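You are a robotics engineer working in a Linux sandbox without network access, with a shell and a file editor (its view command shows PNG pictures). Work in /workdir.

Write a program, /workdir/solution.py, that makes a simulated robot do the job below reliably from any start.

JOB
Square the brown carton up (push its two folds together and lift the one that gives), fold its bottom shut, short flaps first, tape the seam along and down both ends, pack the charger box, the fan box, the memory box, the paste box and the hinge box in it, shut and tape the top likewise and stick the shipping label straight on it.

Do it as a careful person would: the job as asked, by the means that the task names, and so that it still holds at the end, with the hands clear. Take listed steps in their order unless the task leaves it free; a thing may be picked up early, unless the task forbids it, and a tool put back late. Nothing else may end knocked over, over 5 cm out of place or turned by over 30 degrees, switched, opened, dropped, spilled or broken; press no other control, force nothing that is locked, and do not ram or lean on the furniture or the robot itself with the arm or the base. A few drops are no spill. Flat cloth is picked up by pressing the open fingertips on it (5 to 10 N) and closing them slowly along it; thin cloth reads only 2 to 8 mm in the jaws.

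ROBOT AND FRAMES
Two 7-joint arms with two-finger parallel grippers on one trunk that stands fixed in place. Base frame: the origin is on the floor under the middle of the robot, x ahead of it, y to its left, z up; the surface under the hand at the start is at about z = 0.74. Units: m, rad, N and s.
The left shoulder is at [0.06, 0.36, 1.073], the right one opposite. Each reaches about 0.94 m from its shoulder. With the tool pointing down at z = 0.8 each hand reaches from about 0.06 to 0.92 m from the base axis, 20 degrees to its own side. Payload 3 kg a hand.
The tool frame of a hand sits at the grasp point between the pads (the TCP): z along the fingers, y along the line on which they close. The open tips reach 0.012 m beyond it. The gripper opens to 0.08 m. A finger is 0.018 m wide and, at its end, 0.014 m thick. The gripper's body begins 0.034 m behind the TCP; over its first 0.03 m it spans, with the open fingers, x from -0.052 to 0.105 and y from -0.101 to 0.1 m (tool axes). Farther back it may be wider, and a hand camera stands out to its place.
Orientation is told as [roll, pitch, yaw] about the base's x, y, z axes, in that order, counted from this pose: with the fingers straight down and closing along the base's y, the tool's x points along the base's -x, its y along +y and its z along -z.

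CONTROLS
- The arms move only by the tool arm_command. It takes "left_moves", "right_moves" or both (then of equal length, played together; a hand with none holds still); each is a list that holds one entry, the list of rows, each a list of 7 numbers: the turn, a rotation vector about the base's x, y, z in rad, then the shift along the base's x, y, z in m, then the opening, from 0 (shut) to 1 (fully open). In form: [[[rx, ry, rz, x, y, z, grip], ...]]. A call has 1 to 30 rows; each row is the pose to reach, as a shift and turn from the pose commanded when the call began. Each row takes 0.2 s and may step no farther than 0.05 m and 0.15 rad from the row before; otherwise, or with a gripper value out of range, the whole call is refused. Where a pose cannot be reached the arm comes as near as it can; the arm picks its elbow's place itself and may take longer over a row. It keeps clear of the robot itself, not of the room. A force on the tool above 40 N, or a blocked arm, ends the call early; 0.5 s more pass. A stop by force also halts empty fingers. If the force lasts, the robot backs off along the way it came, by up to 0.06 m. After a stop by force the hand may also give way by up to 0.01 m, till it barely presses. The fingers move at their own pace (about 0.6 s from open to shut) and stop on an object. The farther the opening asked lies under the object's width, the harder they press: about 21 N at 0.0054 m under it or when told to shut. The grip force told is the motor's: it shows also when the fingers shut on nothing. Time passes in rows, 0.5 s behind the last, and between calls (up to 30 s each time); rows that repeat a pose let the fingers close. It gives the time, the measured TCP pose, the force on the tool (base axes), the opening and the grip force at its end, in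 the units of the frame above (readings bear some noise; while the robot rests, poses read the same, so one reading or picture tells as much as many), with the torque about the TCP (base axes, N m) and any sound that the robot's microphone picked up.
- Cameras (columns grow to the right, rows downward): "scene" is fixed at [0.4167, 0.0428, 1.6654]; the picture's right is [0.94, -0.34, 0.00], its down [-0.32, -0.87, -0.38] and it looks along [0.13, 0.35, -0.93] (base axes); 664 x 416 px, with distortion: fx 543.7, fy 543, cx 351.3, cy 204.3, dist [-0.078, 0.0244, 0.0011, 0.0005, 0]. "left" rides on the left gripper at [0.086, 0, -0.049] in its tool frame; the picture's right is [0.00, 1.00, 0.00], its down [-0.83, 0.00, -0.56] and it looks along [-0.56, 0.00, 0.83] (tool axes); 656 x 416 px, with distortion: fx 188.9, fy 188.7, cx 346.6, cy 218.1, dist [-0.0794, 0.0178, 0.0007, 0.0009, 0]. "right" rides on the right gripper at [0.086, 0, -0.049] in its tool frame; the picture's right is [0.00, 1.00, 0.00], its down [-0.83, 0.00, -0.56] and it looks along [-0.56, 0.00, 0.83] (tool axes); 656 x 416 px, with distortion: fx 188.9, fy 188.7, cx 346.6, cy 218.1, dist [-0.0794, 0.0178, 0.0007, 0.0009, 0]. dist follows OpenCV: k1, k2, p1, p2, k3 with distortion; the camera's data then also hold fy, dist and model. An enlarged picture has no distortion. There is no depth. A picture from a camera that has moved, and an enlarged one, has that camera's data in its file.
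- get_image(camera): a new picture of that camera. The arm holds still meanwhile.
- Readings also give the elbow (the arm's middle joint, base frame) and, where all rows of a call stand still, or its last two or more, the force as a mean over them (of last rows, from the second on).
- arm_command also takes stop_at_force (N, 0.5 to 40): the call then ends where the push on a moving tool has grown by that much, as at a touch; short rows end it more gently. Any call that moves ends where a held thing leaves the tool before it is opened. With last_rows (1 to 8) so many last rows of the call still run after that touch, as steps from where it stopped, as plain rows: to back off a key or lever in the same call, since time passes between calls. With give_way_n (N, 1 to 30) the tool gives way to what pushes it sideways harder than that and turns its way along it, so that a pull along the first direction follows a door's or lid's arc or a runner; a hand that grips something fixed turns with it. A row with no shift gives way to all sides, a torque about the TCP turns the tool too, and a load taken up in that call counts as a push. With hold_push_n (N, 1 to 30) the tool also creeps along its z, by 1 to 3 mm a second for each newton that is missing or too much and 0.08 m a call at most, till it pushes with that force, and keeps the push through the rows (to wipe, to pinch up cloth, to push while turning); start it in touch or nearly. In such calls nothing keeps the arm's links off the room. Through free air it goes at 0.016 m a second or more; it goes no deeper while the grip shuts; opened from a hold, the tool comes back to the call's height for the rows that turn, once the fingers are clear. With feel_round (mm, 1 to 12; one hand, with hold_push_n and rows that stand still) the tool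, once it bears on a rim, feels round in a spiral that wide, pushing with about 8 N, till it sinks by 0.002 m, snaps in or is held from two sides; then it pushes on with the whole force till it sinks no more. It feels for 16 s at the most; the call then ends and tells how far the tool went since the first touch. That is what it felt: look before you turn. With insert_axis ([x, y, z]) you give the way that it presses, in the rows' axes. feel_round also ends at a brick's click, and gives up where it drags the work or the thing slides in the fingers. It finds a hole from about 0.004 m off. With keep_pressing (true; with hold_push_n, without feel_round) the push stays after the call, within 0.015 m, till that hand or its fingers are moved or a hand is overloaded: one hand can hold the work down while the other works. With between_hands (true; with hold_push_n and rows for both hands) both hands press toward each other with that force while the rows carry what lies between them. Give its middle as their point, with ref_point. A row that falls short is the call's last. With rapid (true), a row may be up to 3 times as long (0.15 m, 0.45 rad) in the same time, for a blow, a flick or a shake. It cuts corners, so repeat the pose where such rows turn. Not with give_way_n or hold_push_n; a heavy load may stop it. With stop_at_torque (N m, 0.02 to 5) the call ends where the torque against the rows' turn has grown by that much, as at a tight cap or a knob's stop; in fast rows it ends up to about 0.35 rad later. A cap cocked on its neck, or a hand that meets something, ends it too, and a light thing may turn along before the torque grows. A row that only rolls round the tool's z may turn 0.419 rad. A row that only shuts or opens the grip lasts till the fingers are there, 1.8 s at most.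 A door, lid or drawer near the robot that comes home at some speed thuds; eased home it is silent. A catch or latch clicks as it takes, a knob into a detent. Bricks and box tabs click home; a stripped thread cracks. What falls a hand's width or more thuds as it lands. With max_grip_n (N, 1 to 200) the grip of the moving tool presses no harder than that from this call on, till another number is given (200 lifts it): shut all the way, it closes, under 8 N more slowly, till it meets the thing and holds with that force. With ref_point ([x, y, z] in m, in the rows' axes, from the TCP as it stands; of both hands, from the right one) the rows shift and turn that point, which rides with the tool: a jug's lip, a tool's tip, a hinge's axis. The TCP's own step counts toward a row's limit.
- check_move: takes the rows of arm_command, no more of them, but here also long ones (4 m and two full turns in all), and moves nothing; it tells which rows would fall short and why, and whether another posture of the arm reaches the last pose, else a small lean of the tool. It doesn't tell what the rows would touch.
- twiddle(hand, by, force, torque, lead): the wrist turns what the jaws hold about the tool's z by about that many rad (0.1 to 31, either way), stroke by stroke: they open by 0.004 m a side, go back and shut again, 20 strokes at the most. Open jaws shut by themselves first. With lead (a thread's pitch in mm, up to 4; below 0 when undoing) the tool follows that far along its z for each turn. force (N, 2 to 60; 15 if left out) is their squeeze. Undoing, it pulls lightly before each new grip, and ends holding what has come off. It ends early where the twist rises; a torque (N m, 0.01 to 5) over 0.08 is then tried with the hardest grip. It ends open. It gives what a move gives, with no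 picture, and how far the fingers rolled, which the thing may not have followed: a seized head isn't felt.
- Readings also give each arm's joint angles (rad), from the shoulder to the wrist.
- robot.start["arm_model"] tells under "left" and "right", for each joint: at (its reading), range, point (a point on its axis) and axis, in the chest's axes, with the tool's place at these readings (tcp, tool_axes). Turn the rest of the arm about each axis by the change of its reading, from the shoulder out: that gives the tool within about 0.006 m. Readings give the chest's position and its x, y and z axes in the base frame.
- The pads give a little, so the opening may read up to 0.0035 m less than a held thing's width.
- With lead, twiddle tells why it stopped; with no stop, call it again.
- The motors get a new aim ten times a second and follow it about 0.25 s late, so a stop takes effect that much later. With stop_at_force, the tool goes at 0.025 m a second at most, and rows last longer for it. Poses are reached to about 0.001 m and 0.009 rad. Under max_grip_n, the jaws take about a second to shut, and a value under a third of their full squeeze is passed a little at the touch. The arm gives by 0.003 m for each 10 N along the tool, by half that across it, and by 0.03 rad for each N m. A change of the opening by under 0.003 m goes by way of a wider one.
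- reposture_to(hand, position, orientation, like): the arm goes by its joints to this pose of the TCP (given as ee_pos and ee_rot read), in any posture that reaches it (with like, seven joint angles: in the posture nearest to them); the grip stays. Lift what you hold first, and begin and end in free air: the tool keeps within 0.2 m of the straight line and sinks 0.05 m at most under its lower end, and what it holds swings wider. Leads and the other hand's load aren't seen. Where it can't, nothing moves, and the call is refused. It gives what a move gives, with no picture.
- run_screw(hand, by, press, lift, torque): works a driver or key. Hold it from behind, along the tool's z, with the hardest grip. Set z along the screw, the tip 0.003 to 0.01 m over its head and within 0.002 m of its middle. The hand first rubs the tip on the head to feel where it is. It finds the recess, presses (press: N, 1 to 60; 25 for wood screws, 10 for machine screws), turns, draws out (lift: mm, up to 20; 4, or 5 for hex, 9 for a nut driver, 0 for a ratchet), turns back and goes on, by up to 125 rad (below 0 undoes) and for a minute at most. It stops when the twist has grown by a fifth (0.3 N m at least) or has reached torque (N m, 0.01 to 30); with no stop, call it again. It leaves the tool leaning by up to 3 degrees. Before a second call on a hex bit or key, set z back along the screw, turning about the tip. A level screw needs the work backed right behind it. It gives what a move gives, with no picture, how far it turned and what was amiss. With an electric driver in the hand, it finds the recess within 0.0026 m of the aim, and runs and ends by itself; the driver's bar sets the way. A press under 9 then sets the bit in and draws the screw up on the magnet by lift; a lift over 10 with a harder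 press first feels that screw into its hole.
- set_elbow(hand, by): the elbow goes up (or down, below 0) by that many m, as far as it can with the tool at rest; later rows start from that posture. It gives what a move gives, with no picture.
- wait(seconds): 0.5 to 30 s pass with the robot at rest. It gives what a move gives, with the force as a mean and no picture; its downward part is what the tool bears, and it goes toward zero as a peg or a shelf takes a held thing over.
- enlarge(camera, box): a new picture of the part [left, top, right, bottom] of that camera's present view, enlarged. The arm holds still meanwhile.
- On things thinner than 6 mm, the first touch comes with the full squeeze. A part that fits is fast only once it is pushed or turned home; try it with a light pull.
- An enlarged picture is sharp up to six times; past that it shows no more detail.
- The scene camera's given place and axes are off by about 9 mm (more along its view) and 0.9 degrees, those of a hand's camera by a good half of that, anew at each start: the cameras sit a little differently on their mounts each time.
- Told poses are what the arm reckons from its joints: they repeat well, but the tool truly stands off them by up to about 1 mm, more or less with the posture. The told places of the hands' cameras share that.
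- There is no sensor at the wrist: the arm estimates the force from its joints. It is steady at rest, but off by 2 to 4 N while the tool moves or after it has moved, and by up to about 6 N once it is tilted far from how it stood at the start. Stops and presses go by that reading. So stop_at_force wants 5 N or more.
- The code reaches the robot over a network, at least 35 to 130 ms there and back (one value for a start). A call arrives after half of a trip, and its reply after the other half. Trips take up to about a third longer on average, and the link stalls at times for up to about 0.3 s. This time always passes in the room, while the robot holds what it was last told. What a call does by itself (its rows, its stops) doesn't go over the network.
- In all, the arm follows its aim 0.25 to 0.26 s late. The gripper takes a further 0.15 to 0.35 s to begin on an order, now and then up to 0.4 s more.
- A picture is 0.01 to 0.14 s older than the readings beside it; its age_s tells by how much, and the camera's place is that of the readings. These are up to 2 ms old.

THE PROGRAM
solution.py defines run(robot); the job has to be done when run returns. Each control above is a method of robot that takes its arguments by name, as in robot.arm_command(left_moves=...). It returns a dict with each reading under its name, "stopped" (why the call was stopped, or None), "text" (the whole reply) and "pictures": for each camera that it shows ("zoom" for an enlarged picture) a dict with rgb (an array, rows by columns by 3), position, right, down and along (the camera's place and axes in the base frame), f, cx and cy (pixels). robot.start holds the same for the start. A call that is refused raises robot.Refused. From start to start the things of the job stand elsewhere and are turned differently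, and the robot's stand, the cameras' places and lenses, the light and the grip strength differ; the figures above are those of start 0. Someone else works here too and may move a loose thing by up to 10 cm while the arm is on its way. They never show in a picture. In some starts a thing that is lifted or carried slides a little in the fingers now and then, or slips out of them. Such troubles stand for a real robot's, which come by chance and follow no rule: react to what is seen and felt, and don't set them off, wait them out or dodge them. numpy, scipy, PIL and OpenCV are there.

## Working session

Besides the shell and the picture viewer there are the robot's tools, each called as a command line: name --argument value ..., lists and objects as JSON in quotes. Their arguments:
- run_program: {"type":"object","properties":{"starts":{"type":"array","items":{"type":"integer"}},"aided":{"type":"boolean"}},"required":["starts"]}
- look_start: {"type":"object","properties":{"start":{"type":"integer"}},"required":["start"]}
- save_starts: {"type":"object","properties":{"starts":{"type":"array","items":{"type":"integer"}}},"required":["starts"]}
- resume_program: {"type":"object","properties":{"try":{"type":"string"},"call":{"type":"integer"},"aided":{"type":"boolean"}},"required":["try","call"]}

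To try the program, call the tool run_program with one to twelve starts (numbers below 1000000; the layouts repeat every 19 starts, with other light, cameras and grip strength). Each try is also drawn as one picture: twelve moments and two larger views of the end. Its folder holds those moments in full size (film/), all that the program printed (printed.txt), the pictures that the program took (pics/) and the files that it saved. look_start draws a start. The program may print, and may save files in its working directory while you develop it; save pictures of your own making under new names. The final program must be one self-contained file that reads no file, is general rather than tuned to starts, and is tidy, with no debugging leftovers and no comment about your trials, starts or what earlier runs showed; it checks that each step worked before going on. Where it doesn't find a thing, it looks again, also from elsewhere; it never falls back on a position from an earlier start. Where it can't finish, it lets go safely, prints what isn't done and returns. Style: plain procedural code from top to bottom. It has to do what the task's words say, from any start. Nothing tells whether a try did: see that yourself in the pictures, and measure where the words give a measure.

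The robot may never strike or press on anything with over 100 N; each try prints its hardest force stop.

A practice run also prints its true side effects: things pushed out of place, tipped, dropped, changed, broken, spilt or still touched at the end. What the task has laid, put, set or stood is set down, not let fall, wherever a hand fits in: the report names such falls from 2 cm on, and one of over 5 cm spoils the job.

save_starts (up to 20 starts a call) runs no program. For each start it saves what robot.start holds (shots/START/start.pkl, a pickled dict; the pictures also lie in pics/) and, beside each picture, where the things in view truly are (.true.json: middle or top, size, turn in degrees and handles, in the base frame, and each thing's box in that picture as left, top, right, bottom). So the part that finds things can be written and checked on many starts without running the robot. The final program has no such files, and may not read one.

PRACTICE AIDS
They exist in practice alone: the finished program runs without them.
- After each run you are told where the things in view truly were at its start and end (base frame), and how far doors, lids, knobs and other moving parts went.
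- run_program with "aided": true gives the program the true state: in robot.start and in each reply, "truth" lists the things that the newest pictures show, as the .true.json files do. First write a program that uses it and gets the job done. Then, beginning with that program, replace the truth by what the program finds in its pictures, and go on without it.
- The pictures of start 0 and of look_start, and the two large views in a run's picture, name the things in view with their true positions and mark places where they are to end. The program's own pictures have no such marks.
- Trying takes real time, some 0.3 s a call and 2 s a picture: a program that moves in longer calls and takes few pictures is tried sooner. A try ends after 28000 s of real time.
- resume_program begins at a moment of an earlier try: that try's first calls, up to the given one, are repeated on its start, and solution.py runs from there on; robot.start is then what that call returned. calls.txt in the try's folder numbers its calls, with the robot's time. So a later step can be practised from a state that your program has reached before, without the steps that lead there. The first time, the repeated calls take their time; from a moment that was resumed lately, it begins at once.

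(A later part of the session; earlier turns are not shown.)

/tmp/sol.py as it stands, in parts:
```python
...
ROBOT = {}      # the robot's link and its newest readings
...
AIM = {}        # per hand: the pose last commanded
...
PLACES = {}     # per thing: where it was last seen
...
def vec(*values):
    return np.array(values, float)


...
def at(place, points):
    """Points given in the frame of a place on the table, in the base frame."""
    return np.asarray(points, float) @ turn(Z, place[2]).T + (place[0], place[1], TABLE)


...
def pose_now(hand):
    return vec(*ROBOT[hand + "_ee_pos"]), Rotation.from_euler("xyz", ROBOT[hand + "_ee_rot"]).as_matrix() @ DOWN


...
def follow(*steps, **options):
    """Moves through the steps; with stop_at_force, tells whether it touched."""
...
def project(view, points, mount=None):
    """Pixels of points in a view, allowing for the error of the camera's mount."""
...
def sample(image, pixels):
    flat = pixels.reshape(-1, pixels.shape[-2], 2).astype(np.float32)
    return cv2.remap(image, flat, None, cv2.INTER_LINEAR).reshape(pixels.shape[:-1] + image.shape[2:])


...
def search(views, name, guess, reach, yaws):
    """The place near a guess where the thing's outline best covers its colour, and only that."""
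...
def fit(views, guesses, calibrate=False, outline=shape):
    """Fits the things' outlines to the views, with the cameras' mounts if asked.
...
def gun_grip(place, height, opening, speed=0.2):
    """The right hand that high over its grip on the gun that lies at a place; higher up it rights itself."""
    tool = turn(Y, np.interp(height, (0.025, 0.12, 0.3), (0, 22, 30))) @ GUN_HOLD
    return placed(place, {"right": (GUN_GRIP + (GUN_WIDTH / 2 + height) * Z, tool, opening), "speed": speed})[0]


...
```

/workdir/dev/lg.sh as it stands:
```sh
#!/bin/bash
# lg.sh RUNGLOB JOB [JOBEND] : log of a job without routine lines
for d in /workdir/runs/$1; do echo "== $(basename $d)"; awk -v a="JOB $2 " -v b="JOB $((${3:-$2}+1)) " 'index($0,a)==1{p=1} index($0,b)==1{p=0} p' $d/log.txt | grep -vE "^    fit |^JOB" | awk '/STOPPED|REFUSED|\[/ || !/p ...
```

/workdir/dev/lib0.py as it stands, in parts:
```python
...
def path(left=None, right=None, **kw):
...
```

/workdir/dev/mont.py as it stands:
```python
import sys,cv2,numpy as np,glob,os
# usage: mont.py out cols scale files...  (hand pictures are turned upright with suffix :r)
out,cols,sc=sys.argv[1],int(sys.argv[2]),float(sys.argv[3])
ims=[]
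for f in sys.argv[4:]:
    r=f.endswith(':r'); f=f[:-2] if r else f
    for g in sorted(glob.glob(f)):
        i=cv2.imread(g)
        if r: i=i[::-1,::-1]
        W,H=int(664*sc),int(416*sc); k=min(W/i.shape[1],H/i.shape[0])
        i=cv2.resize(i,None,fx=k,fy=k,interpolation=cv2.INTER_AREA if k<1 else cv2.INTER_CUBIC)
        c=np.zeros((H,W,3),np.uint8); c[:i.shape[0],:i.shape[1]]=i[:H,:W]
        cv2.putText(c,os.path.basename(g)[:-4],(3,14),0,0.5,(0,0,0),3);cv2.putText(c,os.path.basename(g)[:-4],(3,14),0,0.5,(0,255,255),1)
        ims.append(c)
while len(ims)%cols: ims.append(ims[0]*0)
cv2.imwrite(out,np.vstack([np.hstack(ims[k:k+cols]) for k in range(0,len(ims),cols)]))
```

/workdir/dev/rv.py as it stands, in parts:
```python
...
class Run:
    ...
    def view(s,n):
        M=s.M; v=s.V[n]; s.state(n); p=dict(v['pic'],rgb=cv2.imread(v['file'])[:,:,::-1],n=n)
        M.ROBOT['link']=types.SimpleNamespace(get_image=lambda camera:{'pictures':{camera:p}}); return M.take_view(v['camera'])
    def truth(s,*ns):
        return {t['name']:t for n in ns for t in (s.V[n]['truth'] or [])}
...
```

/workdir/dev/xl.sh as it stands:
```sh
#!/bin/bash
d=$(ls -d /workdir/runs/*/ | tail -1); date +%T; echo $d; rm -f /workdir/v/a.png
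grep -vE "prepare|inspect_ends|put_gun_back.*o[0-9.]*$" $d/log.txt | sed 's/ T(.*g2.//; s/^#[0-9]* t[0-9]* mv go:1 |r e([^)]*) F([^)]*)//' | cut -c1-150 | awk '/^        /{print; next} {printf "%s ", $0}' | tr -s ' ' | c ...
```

```bash
cd /workdir && dev/xl.sh | cut -c1-90; W=260 dev/lg.sh 037_start11 3; grep -h -B3 -A3 "left the tool" runs/034_start9/log.txt | cut -c1-330 | head -12
```

```text
22:06:16
/workdir/runs/045_start9/
JOB 3 tape_shut ('bottom',) at call 76 #77 t242 wait tape_shut:1 |l e(-49,-105,-133) F(1,2
grip 21.0 o22.0 [heard: rip] 7 roller (123.1,-0.5,-33.8) T (-0.06,-0.35,-0.03) F (0.8,-1.6
 o22.0 [heard: rip] 7 roller (122.1,-0.8,-13.5) T (-0.12,-0.48,0.09) F (0.7,-0.4,-4.8)
 o22.0 corner roller (101.0,-0.9,19.2) T (0.13,-0.22,0.13) F (1.1,-0.9,-5.1)
 o22.0 [heard: rip] top roller (101.6,-0.8,12.4) T (0.01,0.06,0.19) F (1.0,-0.7,5.4)
 o22.0 [heard: rip] top50 roller (65.2,-0.9,12.4) T (0.06,0.01,0.20) F (3.5,-0.9,8.3)
#84 t259 mv go:1 |l e(-2,2,-0) F(-1,0,-1) o43.6 |r e(1,-0,4) F(1,1,6) o22.2 [heard: rip, r
 o22.0 corner roller (-130.8,-0.4,-14.6) T (-0.14,0.09,0.07) F (-1.1,-0.2,-3.6)
 o22.4 7 roller (-124.1,-0.4,-11.1) T (-0.18,0.14,0.07) F (-1.4,-0.1,-3.8)
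 o22.8 [heard: rip] 10 roller (-123.8,-0.3,-10.4) T (-0.17,-0.06,-0.23) F (-1.4,0.5,-3.7)
 o22.8 [heard: rip] 7 roller (-123.8,0.0,-31.1) T (0.09,-0.12,-0.09) F (-0.6,-0.3,-5.1)
#91 t276 mv tape_shut:25 |r e(-0,-0,0) F(-2,-1,-4) o22.8 away 2 38
#92 t277 mv tape_shut:25 |r e(-0,-1,1) F(-1,1,-4) o22.8 away 2 44
#93 t278 mv tape_shut:25 |r e(-1,-1,0) F(-3,-0,-4) o22.8 away 3 49
#94 t279 mv tape_shut:25 |r e(-0,-1,1) F(-2,-1,-4) o22.8 away 6 54
#95 t280 mv tape_shut:25 |r e(-0,-1,0) F(-1,-2,-5) o22.6 away 10 60
#96 t281 mv tape_shut:25 |r e(-1,-1,0) F(-1,-0,-6) o22.6 away 20 60
#97 t282 mv tape_shut:25 |r e(0,-0,0) F(-1,1,-4) o22.6 away 30 60
#98 t283 mv tape_shut:25 |r e(-0,-0,0) F(-1,1,-5) o22.6 away 40 60
#99 t284 mv tape_shut:25 |r e(-0,-1,1) F(-1,0,-6) o22.6 away 50 65
#100 t284 mv tape_shut:25 |r e(-1,-1,0) F(-0,-0,-5) o22.4 away 60 70
#101 t285 mv tape_shut:25 |r e(0,-1,1) F(-0,0,-5) o22.4 away 70 70
#102 t289 mv put_gun_back:4 |l e(-1,3,0) F(1,0,0) o59.6 |r e(-0,-0,1) F(-1,0,-4) o22.0 [he
== 037_start11
    locate True bottom (0.5183,0.1607,13.0,0.2,70.5,84.2,53.9,52.9) ERR(0,1) 0.0 bbf=53 bw=90 fbf=53 ftf=1 lbf=89 lw=90 rbf=90 rw=90 
    locate True gun (0.6029,-0.1105,10.3) ERR(1,1) 0.3  
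#82 t222 rp tape_shut:6 r q(0.7,0.1,-0.3,1.8,0.1,1.4,0.2) dq0.05
#83 t224 rp tape_shut:6 l q(0.2,-0.3,0.1,2.4,0.1,1.0,-2.6) dq0.01
#85 t227 mv take_gun:2 |r e(-1,0,0) F(-1,0,2) o48.0
    locate True gun (0.6038,-0.1103,10.1) ERR(2,1) 0.1  
#87 t229 mv take_gun:5 |r F(1,1,2) o48.0
#88 t231 mv take_gun:6 |r F(0,2,3) o48.0
#89 t232 mv take_gun:7 |r F(0,2,3) o21.8
#90 t237 mv take_gun:10 |r e(0,0,-1) F(1,0,2) o0.0 STOPPED stopped in row 15 (right hand): the held thing left the tool; the commanded pose is now the measured one [heard: thud]
TROUBLE follow<follow<take_gun<tape_shut stopped in row 15 (right hand): the held thing left the tool; the commanded pose is now the measured one
#94 t238 mv let_go:7 |l F(0,1,0) o79.9 STOPPED stopped in row 1 (right hand): the held thing left the tool; the commanded pose is now the measured one
#95 t240 mv let_go:7 |r e(0,0,1) F(1,1,1) o79.7
#96 t242 mv let_go:8 |r e(-1,0,1) F(1,2,0) o79.7
RETURNED job 3
#87 t228 mv take_gun:5 |r e(0,0,0) F(-0,0,-1) o48.0
#88 t230 mv take_gun:6 |r e(-0,0,-0) F(0,-0,0) o48.0
#89 t232 mv take_gun:7 |r e(-0,0,-0) F(0,-1,0) o22.0
#90 t235 mv take_gun:9 |r e(-1,0,-2) F(2,-1,1) o0.0 STOPPED stopped in row 9 (right hand): the held thing left the tool; the commanded pose is now the measured one
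TROUBLE follow<follow<take_gun<run_tape<tape_shut stopped in row 9 (right hand): the held thing left the tool; the commanded pose is now the measured one
#94 t236 mv let_go:7 |l e(-0,0,0) F(0,1,1) o80.0
#95 t238 mv let_go:8 |l e(0,0,0) F(1,0,0) o80.0
#96 t240 mv let_go:7 |r e(0,0,0) F(2,-0,0) o80.0
```

View /workdir/v/a.png

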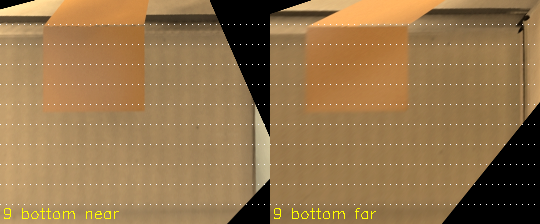

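```bash
cd /workdir
ls runs/037_start11 runs/037_start11/film; cat runs/037_start11/printed.txt | cut -c1-300; grep -h "locate True gun" runs/037_start2/log.txt; tail -12 runs/037_start11/calls.txt; ls runs/037_start11/pics | tail -8; python3 dev/mont.py v/a.png 2 1 $(ls runs/037_start11/pics/*.png | tail -3) runs/037_start11/pics/$(ls runs/037_start11/pics | grep scene.png | tail -2 | head -1)
```

```text
runs/037_start11:
calls.txt
dev.pkl
film
film.png
log.txt
pics
printed.txt
solution.py

runs/037_start11/film:
00_0s.png
01_21s.png
02_43s.png
03_59s.png
04_80s.png
05_101s.png
06_119s.png
07_134s.png
08_159s.png
09_210s.png
10_224s.png
11_242s.png
The left hand could not get clear: stopped in row 1 (right hand): the held thing left the tool; the commanded pose is now the measured one
Stopped: stopped in row 15 (right hand): the held thing left the tool; the commanded pose is now the measured one. Not done: taping the bottom, turning the carton over, packing the memory box, packing the paste box, packing the charger box, packing the fan box, packing the hinge box, folding the top
    locate True gun (0.5552,-0.1613,10.5) ERR(3,-0) 0.5  (cpu 0.2)
    locate True gun (0.5511,-0.1622,10.1) ERR(-1,-1) 0.1  (cpu 0.1)
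    locate True gun (0.5582,-0.1727,2.6) ERR(3,-1) 0.6  (cpu 0.2)
    locate True gun (0.5543,-0.1733,2.2) ERR(-1,-1) 0.2  (cpu 0.1)
85 226.9 s arm_command
86 226.9 s get_image
87 228.8 s arm_command
88 230.8 s arm_command
89 232.3 s arm_command
90 237.0 s arm_command
91 237.1 s get_image
92 237.2 s get_image
93 237.3 s get_image
94 238.1 s arm_command
95 240.4 s arm_command
96 242.2 s arm_command
109_right.json
109_right.png
115_scene.json
115_scene.png
116_left.json
116_left.png
117_right.json
117_right.png
```

View /workdir/v/a.png

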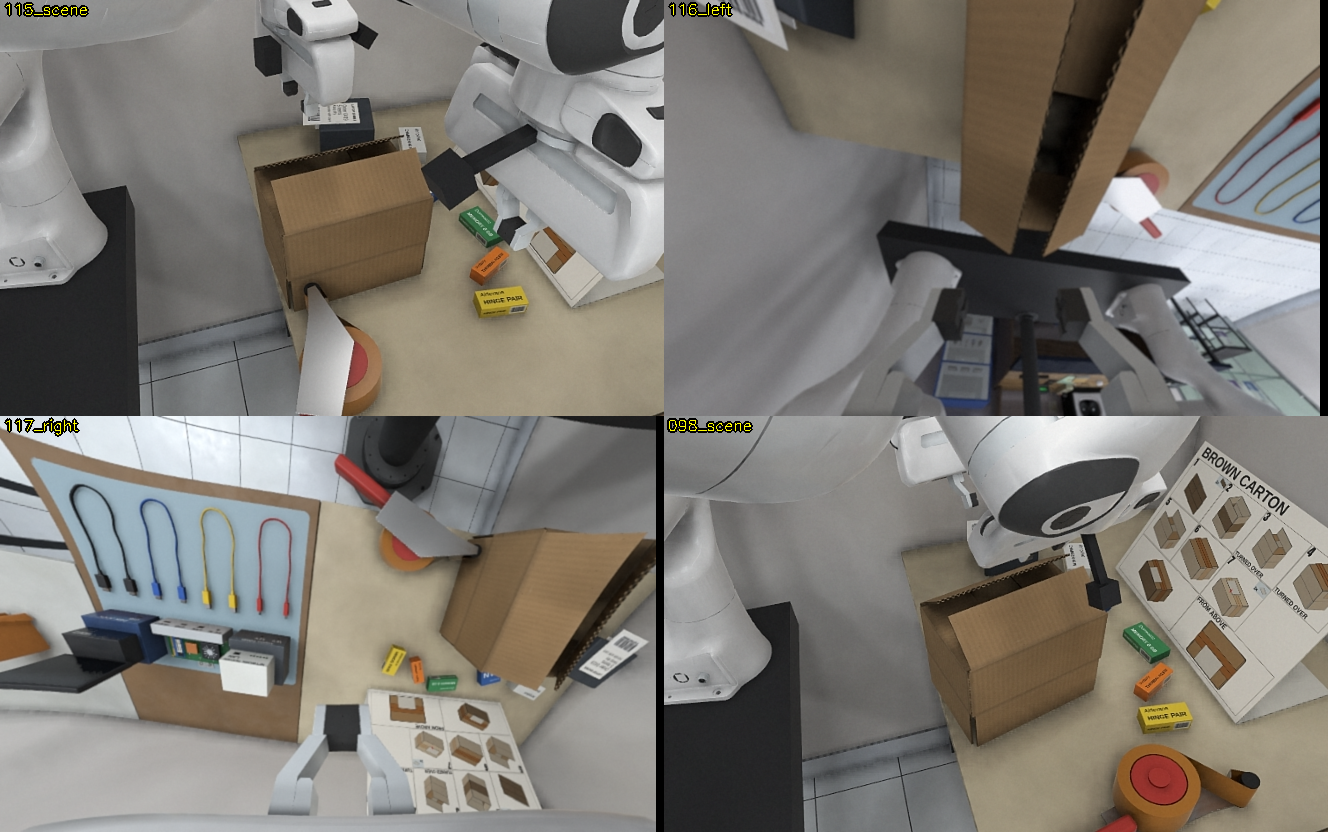

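```bash
cd /workdir && cat > /tmp/x.py <<'E'

def tape_shut(end):
    place = PLACES['gun'] = vec(0.6029,-0.1105,10.3)
    ROBOT.update(ROBOT['link']._r.start)
    AIM['right'] = gun_grip(place, 0, 0)['right']; AIM['left'] = (*pose_now('left'), .55)
    follow(gun_grip(place, 0.025, 0, 0.04), gun_grip(place, 0.12, 0, 0.1), gun_grip(place, 0.33, 0))
    raise _Stop
E
python3 dev/build.py resume=037_start11:3 extra=/tmp/x.py snap=0 peek=tape_shut rows=3 size=1.2
```

```text
resume /workdir/runs/037_start11 call 76 t 212.3 ['75 212.3 s arm_command', '76 212.3 s get_image', '77 214.1 s reposture_to']
1566 lines
```

resume_program --try "037_start11" --call 89 --aided true

```text
start 11: the program ran to its end; ended at 239 s after 10 calls; force stops 0; side effects: none; picture: runs/046_start11/film.png
truly, at the start (base frame, m): charger box middle [0.74, 0.43, 0.755], turned -105.0 degrees; brown carton inside top [0.481, 0.251, 0.818], turned -94.0 degrees; fan box middle [0.718, 0.297, 0.751], turned -64.0 degrees; memory box middle [0.769, 0.175, 0.749], turned -79.0 degrees; paste box middle [0.736, 0.087, 0.752], turned 26.0 degrees; hinge box middle [0.716, 0.016, 0.752], turned -9.0 degrees; shipping label middle [0.587, 0.506, 0.815], turned -104.0 degrees; brown carton right wall middle [0.507, 0.063, 0.744], turned to 2.0 degrees (shut 90.0, open 0.0); brown carton back wall middle [0.51, 0.098, 0.751], turned to 178.0 degrees (shut 90.0, open 0.0); brown carton right bottom flap middle [0.428, 0.069, 0.744], turned to -0.0 degrees (shut 90.0, open 0.0); brown carton back bottom flap middle [0.426, 0.104, 0.751], turned to 0.0 degrees (shut 90.0, open 0.0); brown carton left bottom flap middle [0.443, 0.289, 0.748], turned to 0.0 degrees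 (shut 90.0, open 0.0); brown carton right top flap middle [0.587, 0.058, 0.744], turned to -0.0 degrees (shut 90.0, open 0.0); brown carton back top flap middle [0.593, 0.092, 0.751], turned to 0.0 degrees (shut 90.0, open 0.0); red tape gun middle [0.602, -0.111, 0.769], turned 10.0 degrees; brown carton front bottom flap middle [0.437, 0.254, 0.742], turned to 0.0 degrees (shut 90.0, open 0.0)
truly, at the end (base frame, m): brown carton middle [0.5, 0.235, 0.861], turned -167.0 degrees; charger box middle [0.74, 0.43, 0.755], turned -105.0 degrees; brown carton inside top [0.518, 0.16, 0.901], turned -167.0 degrees; fan box middle [0.718, 0.297, 0.751], turned -64.0 degrees; memory box middle [0.769, 0.175, 0.749], turned -79.0 degrees; paste box middle [0.736, 0.087, 0.752], turned 26.0 degrees; hinge box middle [0.716, 0.016, 0.752], turned -9.0 degrees; shipping label middle [0.587, 0.506, 0.815], turned -104.0 degrees; brown carton front bottom flap middle [0.507, 0.206, 0.93], turned to 53.0 degrees (shut 90.0, open 0.0); brown carton right bottom flap middle [0.446, 0.144, 0.903], turned to 89.7 degrees (shut 90.0, open 0.0); brown carton back bottom flap middle [0.528, 0.115, 0.93], turned to 53.0 degrees (shut 90.0, open 0.0); brown carton left bottom flap middle [0.589, 0.177, 0.904], turned to 88.6 degrees (shut 90.0, open 0.0); brown carton right wall middle [0.409, 0.135, 0.861], turned to 89.9 degrees (shut 90.0, open 0.0); brown carton back wall middle [0.535, 0.086, 0.861], turned to 90.1 degrees (shut 90.0, open 0.0); brown carton left wall middle [0.627, 0.186, 0.861], turned to 89.9 degrees (shut 90.0, open 0.0); brown carton front top flap middle [0.5, 0.235, 0.778], turned to 0.8 degrees (shut 90.0, open 0.0)
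truly, parts that move: brown carton right wall turns from 90 (shut) to 0 (open) degrees: 2 at the start, 2 to 135 on the way, 89.9 at the end; brown carton back wall turns from 90 (shut) to 0 (open) degrees: 178 at the start, 45 to 178 on the way, 90.1 at the end; brown carton right bottom flap turns from 90 (shut) to 0 (open) degrees: -0 at the start, -0 to 147.8 on the way, 89.7 at the end; brown carton back bottom flap turns from 90 (shut) to 0 (open) degrees: 0 at the start, -0.3 to 90.3 on the way, 53 at the end; brown carton left bottom flap turns from 90 (shut) to 0 (open) degrees: 0 at the start, 0 to 146 on the way, 88.6 at the end; brown carton right top flap turns from 90 (shut) to 0 (open) degrees: -0 at the start, -0.3 to -0 on the way, -0.3 at the end; brown carton back top flap turns from 90 (shut) to 0 (open) degrees: 0 at the start, 0 to 1 on the way, 0.9 at the end; brown carton front bottom flap turns from 90 (shut) to 0 (open) degrees: 0 at the start, -0.8 to 90.3 on the way, 53 at the end
```

```bash
cd /workdir; cut -c1-170 runs/046_start11/log.txt
```

```text
JOB 3 tape_shut ('bottom',) at call 76
#77 t234 mv tape_shut:4 |r e(-0,-0,-0) F(-0,2,-3) o21.8 T(-0.4,0.2,-0.2) g34
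       peek inside(518,160,901) -167.0 gun in tool (-36,17,16) h(52,-0,-15) bbf=53 fbf=53 lbf=89 rbf=90 rw=90
#79 t235 mv tape_shut:4 |r e(-1,0,0) F(1,0,-3) o21.8 T(-0.2,0.2,-0.2) g34
       peek inside(518,160,901) -167.0 gun in tool (-37,17,16) h(52,-1,-15) bbf=53 fbf=53 lbf=89 rbf=90 rw=90
#81 t236 mv tape_shut:4 |r e(-0,0,0) F(1,0,-3) o21.8 T(-0.2,0.1,0.1) g34
       peek inside(518,160,901) -167.0 gun in tool (-36,17,15) h(53,-0,-15) bbf=53 bw=90 fbf=53 lbf=89 rbf=90 rw=90
#83 t238 mv tape_shut:4 |r e(0,-1,-0) F(1,3,-3) o21.8 T(-0.4,0.2,0.0) g34
       peek inside(518,160,901) -167.0 gun in tool (-36,17,16) h(53,0,-15) bbf=53 bw=90 fbf=53 ftf=1 lbf=89 lw=90 rbf=90 rw=90
#85 t239 mv tape_shut:4 |r e(0,-0,1) F(2,0,0) o0.0 T(-0.0,0.1,-0.1) g26
       peek inside(518,160,901) -167.0 bbf=53 bw=90 fbf=53 ftf=1 lbf=89 lw=90 rbf=90 rw=90
STOPPED AS ASKED
```

```bash
cd /workdir
cat dev/sol/40_vision.py
```

```text
# ---------------------------------------------------------------- seeing

# Bounds of log(red / green), log(green / blue) and log(brightness), each less the table's.
COLOURS = {
    "table": ((-0.06, -0.065, -9), (0.075, 0.12, 9)),
    "flat": ((0.075, 0.0, -9), (0.27, 0.36, 9)),
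    "bottom": ((0.075, 0.0, -9), (0.5, 0.8, 9)),
    "top": ((0.075, 0.0, -9), (0.5, 0.8, 9)),
    "gun": ((0.23, -9, -9), (9, 9, 9)),
    "label": ((-0.12, -0.22, -0.5), (0.02, -0.065, 9)),
    "leaflet": ((-0.12, -0.22, -0.7), (0.02, -0.055, 9)),
    "charger": ((-0.13, -0.23, -1.0), (0.03, -0.06, 9)),
    "memory": ((-9, -0.14, -9), (-0.12, 9, 9)),
    "fan": ((-9, -9, -9), (-0.06, -0.25, 9)),
    "hinge": ((-0.08, 0.33, -9), (0.2, 9, 9)),
    "paste": ((0.26, 0.06, -9), (0.7, 9, 9)),
}


def project(view, points, mount=None):
    """Pixels of points in a view, allowing for the error of the camera's mount."""
    mount = CAMERAS[view["hand"]]["mount"] if mount is None else mount
    seen = ((points - view["position"]) @ view["axes"] - mount[:3]) @ turn(mount[3:], 1)
    depth = np.maximum(seen[..., 2], 1e-3)
    x, y = np.clip(seen[..., 0] / depth, -3, 3), np.clip(seen[..., 1] / depth, -3, 3)
    k1, k2, p1, p2, k3 = view["dist"]
    r = x * x + y * y
    scale = 1 + r * (k1 + r * (k2 + r * k3))
    return np.stack([view["cx"] + view["f"] * (x * scale + 2 * p1 * x * y + p2 * (r + 2 * x * x)),
                     view["cy"] + view["fy"] * (y * scale + 2 * p2 * x * y + p1 * (r + 2 * y * y))], -1)


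def sample(image, pixels):
    flat = pixels.reshape(-1, pixels.shape[-2], 2).astype(np.float32)
    return cv2.remap(image, flat, None, cv2.INTER_LINEAR).reshape(pixels.shape[:-1] + image.shape[2:])


def table_grid(middle, reach, cell, height=0.0):
    steps = np.arange(-round(reach / cell), round(reach / cell) + 1) * cell
    return vec(middle[0], middle[1], TABLE + height) + steps[:, None, None] * X + steps[None, :, None] * Y


def paint(view, parts):
    """The mask of the pixels that the parts cover."""
    mask = np.zeros(view["rgb"].shape[:2], np.uint8)
    for part in parts:
        cv2.fillConvexPoly(mask, cv2.convexHull(np.round(16 * project(view, part)).astype(np.int32)), 1, shift=4)
    return mask


def take_view(hand):
    """A picture of a hand's camera, with its colours relative to the table's and without the robot's parts."""
    view = dict(ROBOT["link"].get_image(camera=hand)["pictures"][hand], hand=hand)
    view["axes"] = np.column_stack([view["right"], view["down"], view["along"]])
    view.setdefault("dist", np.zeros(5))
    view.setdefault("fy", view["f"])
    view["rgb"] = cv2.GaussianBlur(np.asarray(view["rgb"], np.float32), (0, 0), 0.7)
    camera = CAMERAS.setdefault(hand, {"mount": np.zeros(6)})

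    parts = []
    for name in SIDE:
        position, tool = pose_now(name)
        gap = ROBOT[name + "_opening"] / 2
        fingers = [block((0, side * (gap + out), z), size) for side in (1, -1) for out, z, size in
                   ((0.007, 0.001, (0.023, 0.02, 0.028)), (0.02, -0.026, (0.024, 0.03, 0.026)))]
        parts += [position + finger @ tool.T for finger in fingers]
        if name != hand:
            for ball, radius in zip(arm_balls(name, joints_now(name))[0], ARMS[name]["radius"]):
                if (ball - view["position"]) @ view["axes"][:, 2] > 2 * radius:
                    parts.append(block(ball, 1.8 * radius))
    view["free"] = 1 - paint(view, parts).astype(np.float32)
    view["free"][-45:] = 0

    logs = np.log(view["rgb"] + 8)
    colour = np.dstack([logs[..., :2] - logs[..., 1:], logs.mean(2)])
    if "table" not in camera:
        camera["table"] = table_colour(view, colour)
    view["colour"] = colour - camera["table"]
    return view


def table_colour(view, colour):
    """The commonest colour on the table that is a little yellower than the room's greys."""
    def commonest(colours):
        counts, *edges = np.histogram2d(*colours[:, :2].T, bins=100, range=[(-0.5, 0.5)] * 2)
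        peak = np.unravel_index(cv2.GaussianBlur(counts, (0, 0), 1.5).argmax(), counts.shape)
        middle = [edge[i] + 0.005 for edge, i in zip(edges, peak)]
        return np.median(colours[np.abs(colours[:, :2] - middle).max(1) < 0.03], axis=0)

    grey = commonest(colour[-25:].reshape(-1, 3))
    pixels = project(view, table_grid(view["position"] + 0.3 * X, 0.35, 0.005))
    colours = sample(colour, pixels)[sample(view["free"], pixels) > 0.9]
    return commonest(colours[(np.abs(colours - grey - (0.06, 0.16, 0)) < (0.07, 0.08, 9)).all(1)])


def likeness(view, name):
    """Per pixel: 1 where it has the thing's colour, -1 where not, 0 where the robot hides it."""
    if name not in view:
        low, high = COLOURS[name]
        depth = np.minimum(view["colour"] - low, high - view["colour"]).min(2)
        view[name] = (np.clip(depth / 0.035, -1, 1) * view["free"]).astype(np.float32)
    return view[name]


def lookalikes(name):
    """The parts of other things that have a box's colour."""
    if name not in BOXES:
        return []
    return [*shape("gun", PLACES["gun"]), *shape("label", PLACES["label"]),
            at(PLACES["leaflet"], leaflet_part(LEAFLET[1]))]


def search(views, name, guess, reach, yaws):
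    """The place near a guess where the thing's outline best covers its colour, and only that."""
    corners = np.vstack(shape(name, guess))
    radius = np.linalg.norm(corners[:, :2] - guess[:2], axis=1).max() + np.ptp(corners[:, 2])
    cell = 0.003 if radius < 0.1 else 0.006
    height = corners[:, 2].mean() - TABLE
    grid = table_grid(guess, reach + radius + 0.03, cell, height)
    patch = table_grid(guess, radius + 0.03, cell, height)
    scores = 0
    for view in views:
        plan = sample(np.where(paint(view, lookalikes(name)), -1, likeness(view, name)), project(view, grid))
        pixels = project(view, patch)
        matches = []
        for yaw in yaws:
            inside = sample(paint(view, shape(name, vec(*guess[:2], yaw, *guess[3:]))), pixels)
            rim = cv2.dilate(inside, np.ones((7, 7), np.uint8)) - inside
            stencil = inside / max(inside.sum(), 1) - rim / max(rim.sum(), 1)
            matches.append(cv2.matchTemplate(plan, stencil.astype(np.float32), cv2.TM_CCORR))
        scores = scores + np.array(matches)
    spots = grid[len(patch) // 2:-(len(patch) // 2), len(patch) // 2:-(len(patch) // 2), :2]
    if name != "table":
        scores[:, (np.abs(spots - PLACES["table"][:2]) > vec(*TABLE_SIZE) / 2).any(2)] = -np.inf
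    k, i, j = np.unravel_index(scores.argmax(), scores.shape)
    return vec(*spots[i, j], yaws[k], *guess[3:])


def match_outline(view, name, parts, span):
    """Pairs points of the parts' outline with edges of the thing's colour up to span pixels away.

    Gives each point's weights on the corners, its outward normal, its edge's pixel and the edge's strength.
    """
    count, first = sum(map(len, parts)), 0
    weights, normals = [], []
    for part in parts:
        pixels = project(view, part).astype(np.float32)
        hull = cv2.convexHull(pixels, returnPoints=False)[:, 0]
        for a, b in zip(hull, np.roll(hull, -1)):
            along = pixels[b] - pixels[a]
            n = int(min(np.hypot(*along) / 3, 16))
            for share in (np.arange(n) + 0.5) / max(n, 1):
                weights.append(np.bincount([first + a, first + b], [1 - share, share], count))
                normals.append(vec(along[1], -along[0]) / np.hypot(*along))
        first += len(part)
    weights, normals = np.reshape(weights, (-1, count)), np.reshape(normals, (-1, 2))
    if not len(weights):
        return weights, normals, normals, np.zeros(0)
    pixels = project(view, weights @ np.vstack(parts))
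    offsets = np.arange(-span - 2, span + 2.1, 0.5)
    lines = pixels[:, None] + offsets[:, None] * normals[:, None]
    like, rgb = sample(likeness(view, name), lines), sample(view["rgb"], lines)
    drop = np.maximum(like[:, :-8] + like[:, 2:-6] - like[:, 6:-2] - like[:, 8:], 0) / 4
    edge = drop * np.linalg.norm(rgb[:, 5:-3] - rgb[:, 3:-5], axis=2)
    offsets = offsets[4:-4]
    best = offsets[(drop * (1 - 0.3 * np.abs(offsets) / span)).argmax(1)]
    edge = edge ** 2 * (np.abs(offsets - best[:, None]) <= 2) + 1e-9
    found = pixels + normals * (edge @ offsets / edge.sum(1))[:, None]
    outer = sample(paint(view, parts), pixels + 2.5 * normals) == 0
    keep = outer & (sample(view["free"], lines).min(1) > 0.9)
    return weights[keep], normals[keep], found[keep], drop.max(1)[keep]


def fit(views, guesses, calibrate=False, outline=shape):
    """Fits the things' outlines to the views, with the cameras' mounts if asked.

    Gives, per thing, its place and the share of its outline that lies on an edge of its colour.
    """
    state = dict(guesses, **{hand: camera["mount"] for hand, camera in CAMERAS.items()})
    spread = {name: vec(0.03, 0.03, 15, *((3, 8, 8, 8, 8) if name in HINGE else 0 * place[3:]))
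              for name, place in guesses.items()}
    spread.update({hand: calibrate * vec(0.005, 0.005, 0.005, 0.5, 0.5, 0.5) for hand in CAMERAS})
    start, scale = np.concatenate(list(state.values())), np.concatenate([spread[key] for key in state])
    cuts = np.cumsum([len(value) for value in state.values()])[:-1]

    def unpack(change):
        values = start.copy()
        values[scale > 0] += change * scale[scale > 0]
        return dict(zip(state, np.split(values, cuts)))

    def misses(change):
        now = unpack(change)
        corners = {name: np.vstack(outline(name, now[name])) for name in guesses}
        return [np.sum((project(view, weights @ corners[name], now[view["hand"]]) - found) * normals, axis=1)
                for view, name, weights, normals, found, _ in pairs]

    change = np.zeros(np.count_nonzero(scale))
    for span in (12, 8, 4, 3):
        now = unpack(change)
        pairs = [(view, name, *match_outline(view, name, outline(name, now[name]), span))
                 for view in views for name in guesses]
        strong = np.concatenate([pair[-1] for pair in pairs]) > 0.3
        soft = span / 5
        change = least_squares(lambda c: np.r_[soft * np.arcsinh(np.concatenate(misses(c))[strong] / soft), c], change,
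                               method="lm", max_nfev=8 * (len(change) + 1)).x
    hits = strong & (np.abs(np.concatenate(misses(change))) < 2)
    owner = np.concatenate([[pair[1]] * len(pair[-1]) for pair in pairs])
    now = unpack(change)
    for hand, camera in CAMERAS.items():
        camera["mount"] = now[hand]
    return {name: (now[name], hits[owner == name].sum() / max(np.sum(owner == name), 20)) for name in guesses}
```

```bash
cd /workdir && python3 - <<'E'
import sys; sys.path.insert(0,'dev')
import rv, numpy as np, cv2
R=rv.Run('037_start11'); M=R.M
t=R.truth(91,92,93)['red tape gun']; print(t)
v=R.view(93); c=np.array(t['centre']); h=np.array(t['handles'][0]); print(np.degrees(np.arctan2(*(c-h)[1::-1])))
ims=[]
for z in (.058,.044):
    x,y=np.meshgrid(np.arange(-.17,.17,.0005),np.arange(.08,-.08,-.0005))
    G=M.at((c[0],c[1],t['yaw']),np.dstack([x,-y,0*x+z])); im=M.sample(v['rgb'],M.project(v,G))[:,:,::-1].astype(np.uint8).copy()
    im[::40,::4]=0; im[::4,20::40]=0; im[160,:]=0; im[:,340]=0; ims.append(im)
cv2.imwrite('v/a.png',np.hstack(ims))
E
```

```text
Traceback (most recent call last):
  File "<stdin>", line 4, in <module>
KeyError: 'red tape gun'
```

View /workdir/v/a.png

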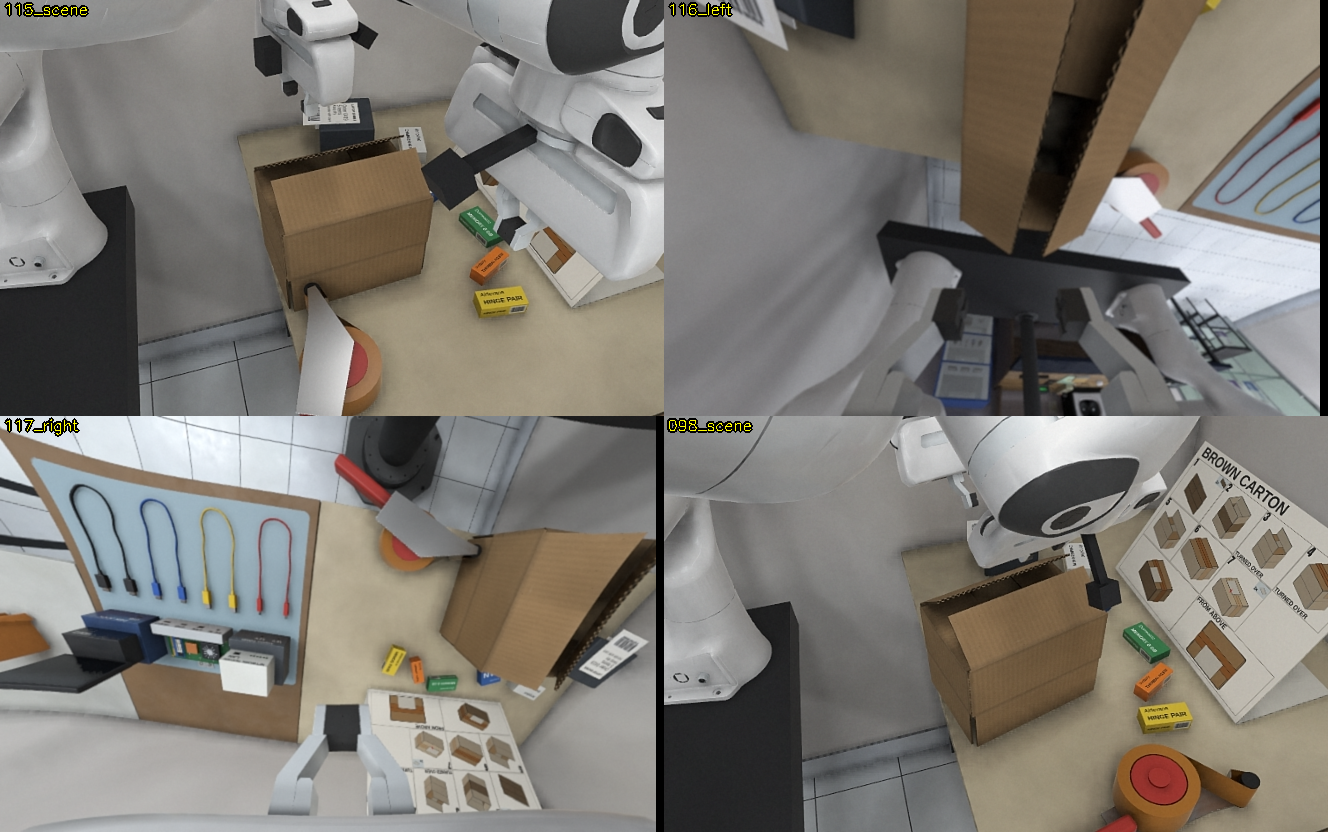

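```bash
cd /workdir && rm -f v/a.png && python3 - <<'E'
import sys; sys.path.insert(0,'dev')
import rv, numpy as np, cv2
R=rv.Run('037_start11'); M=R.M
v=R.view(93)
g=M.gun_parts; M.gun_parts=lambda:[p*(1,-1,1) for p in g()]
p=M.search([v],'gun',M.PLACES['gun'],.3,np.arange(0,360,8)); print(p)
p,q=M.fit([v],{'gun':p})['gun']; print(p,q)
ims=[]
for z in (.058,.044):
    x,y=np.meshgrid(np.arange(-.17,.17,.0005),np.arange(.08,-.08,-.0005))
    G=M.at(p,np.dstack([x,-y,0*x+z])); im=M.sample(v['rgb'],M.project(v,G))[:,:,::-1].astype(np.uint8).copy()
    im[::40,::4]=0; im[::4,20::40]=0; im[160,:]=0; im[:,340]=0; ims.append(im)
cv2.imwrite('v/a.png',np.hstack(ims))
E
```

```text
[ 0.417 -0.062 64.   ]
[ 0.42  -0.056 66.379] 0.54
```

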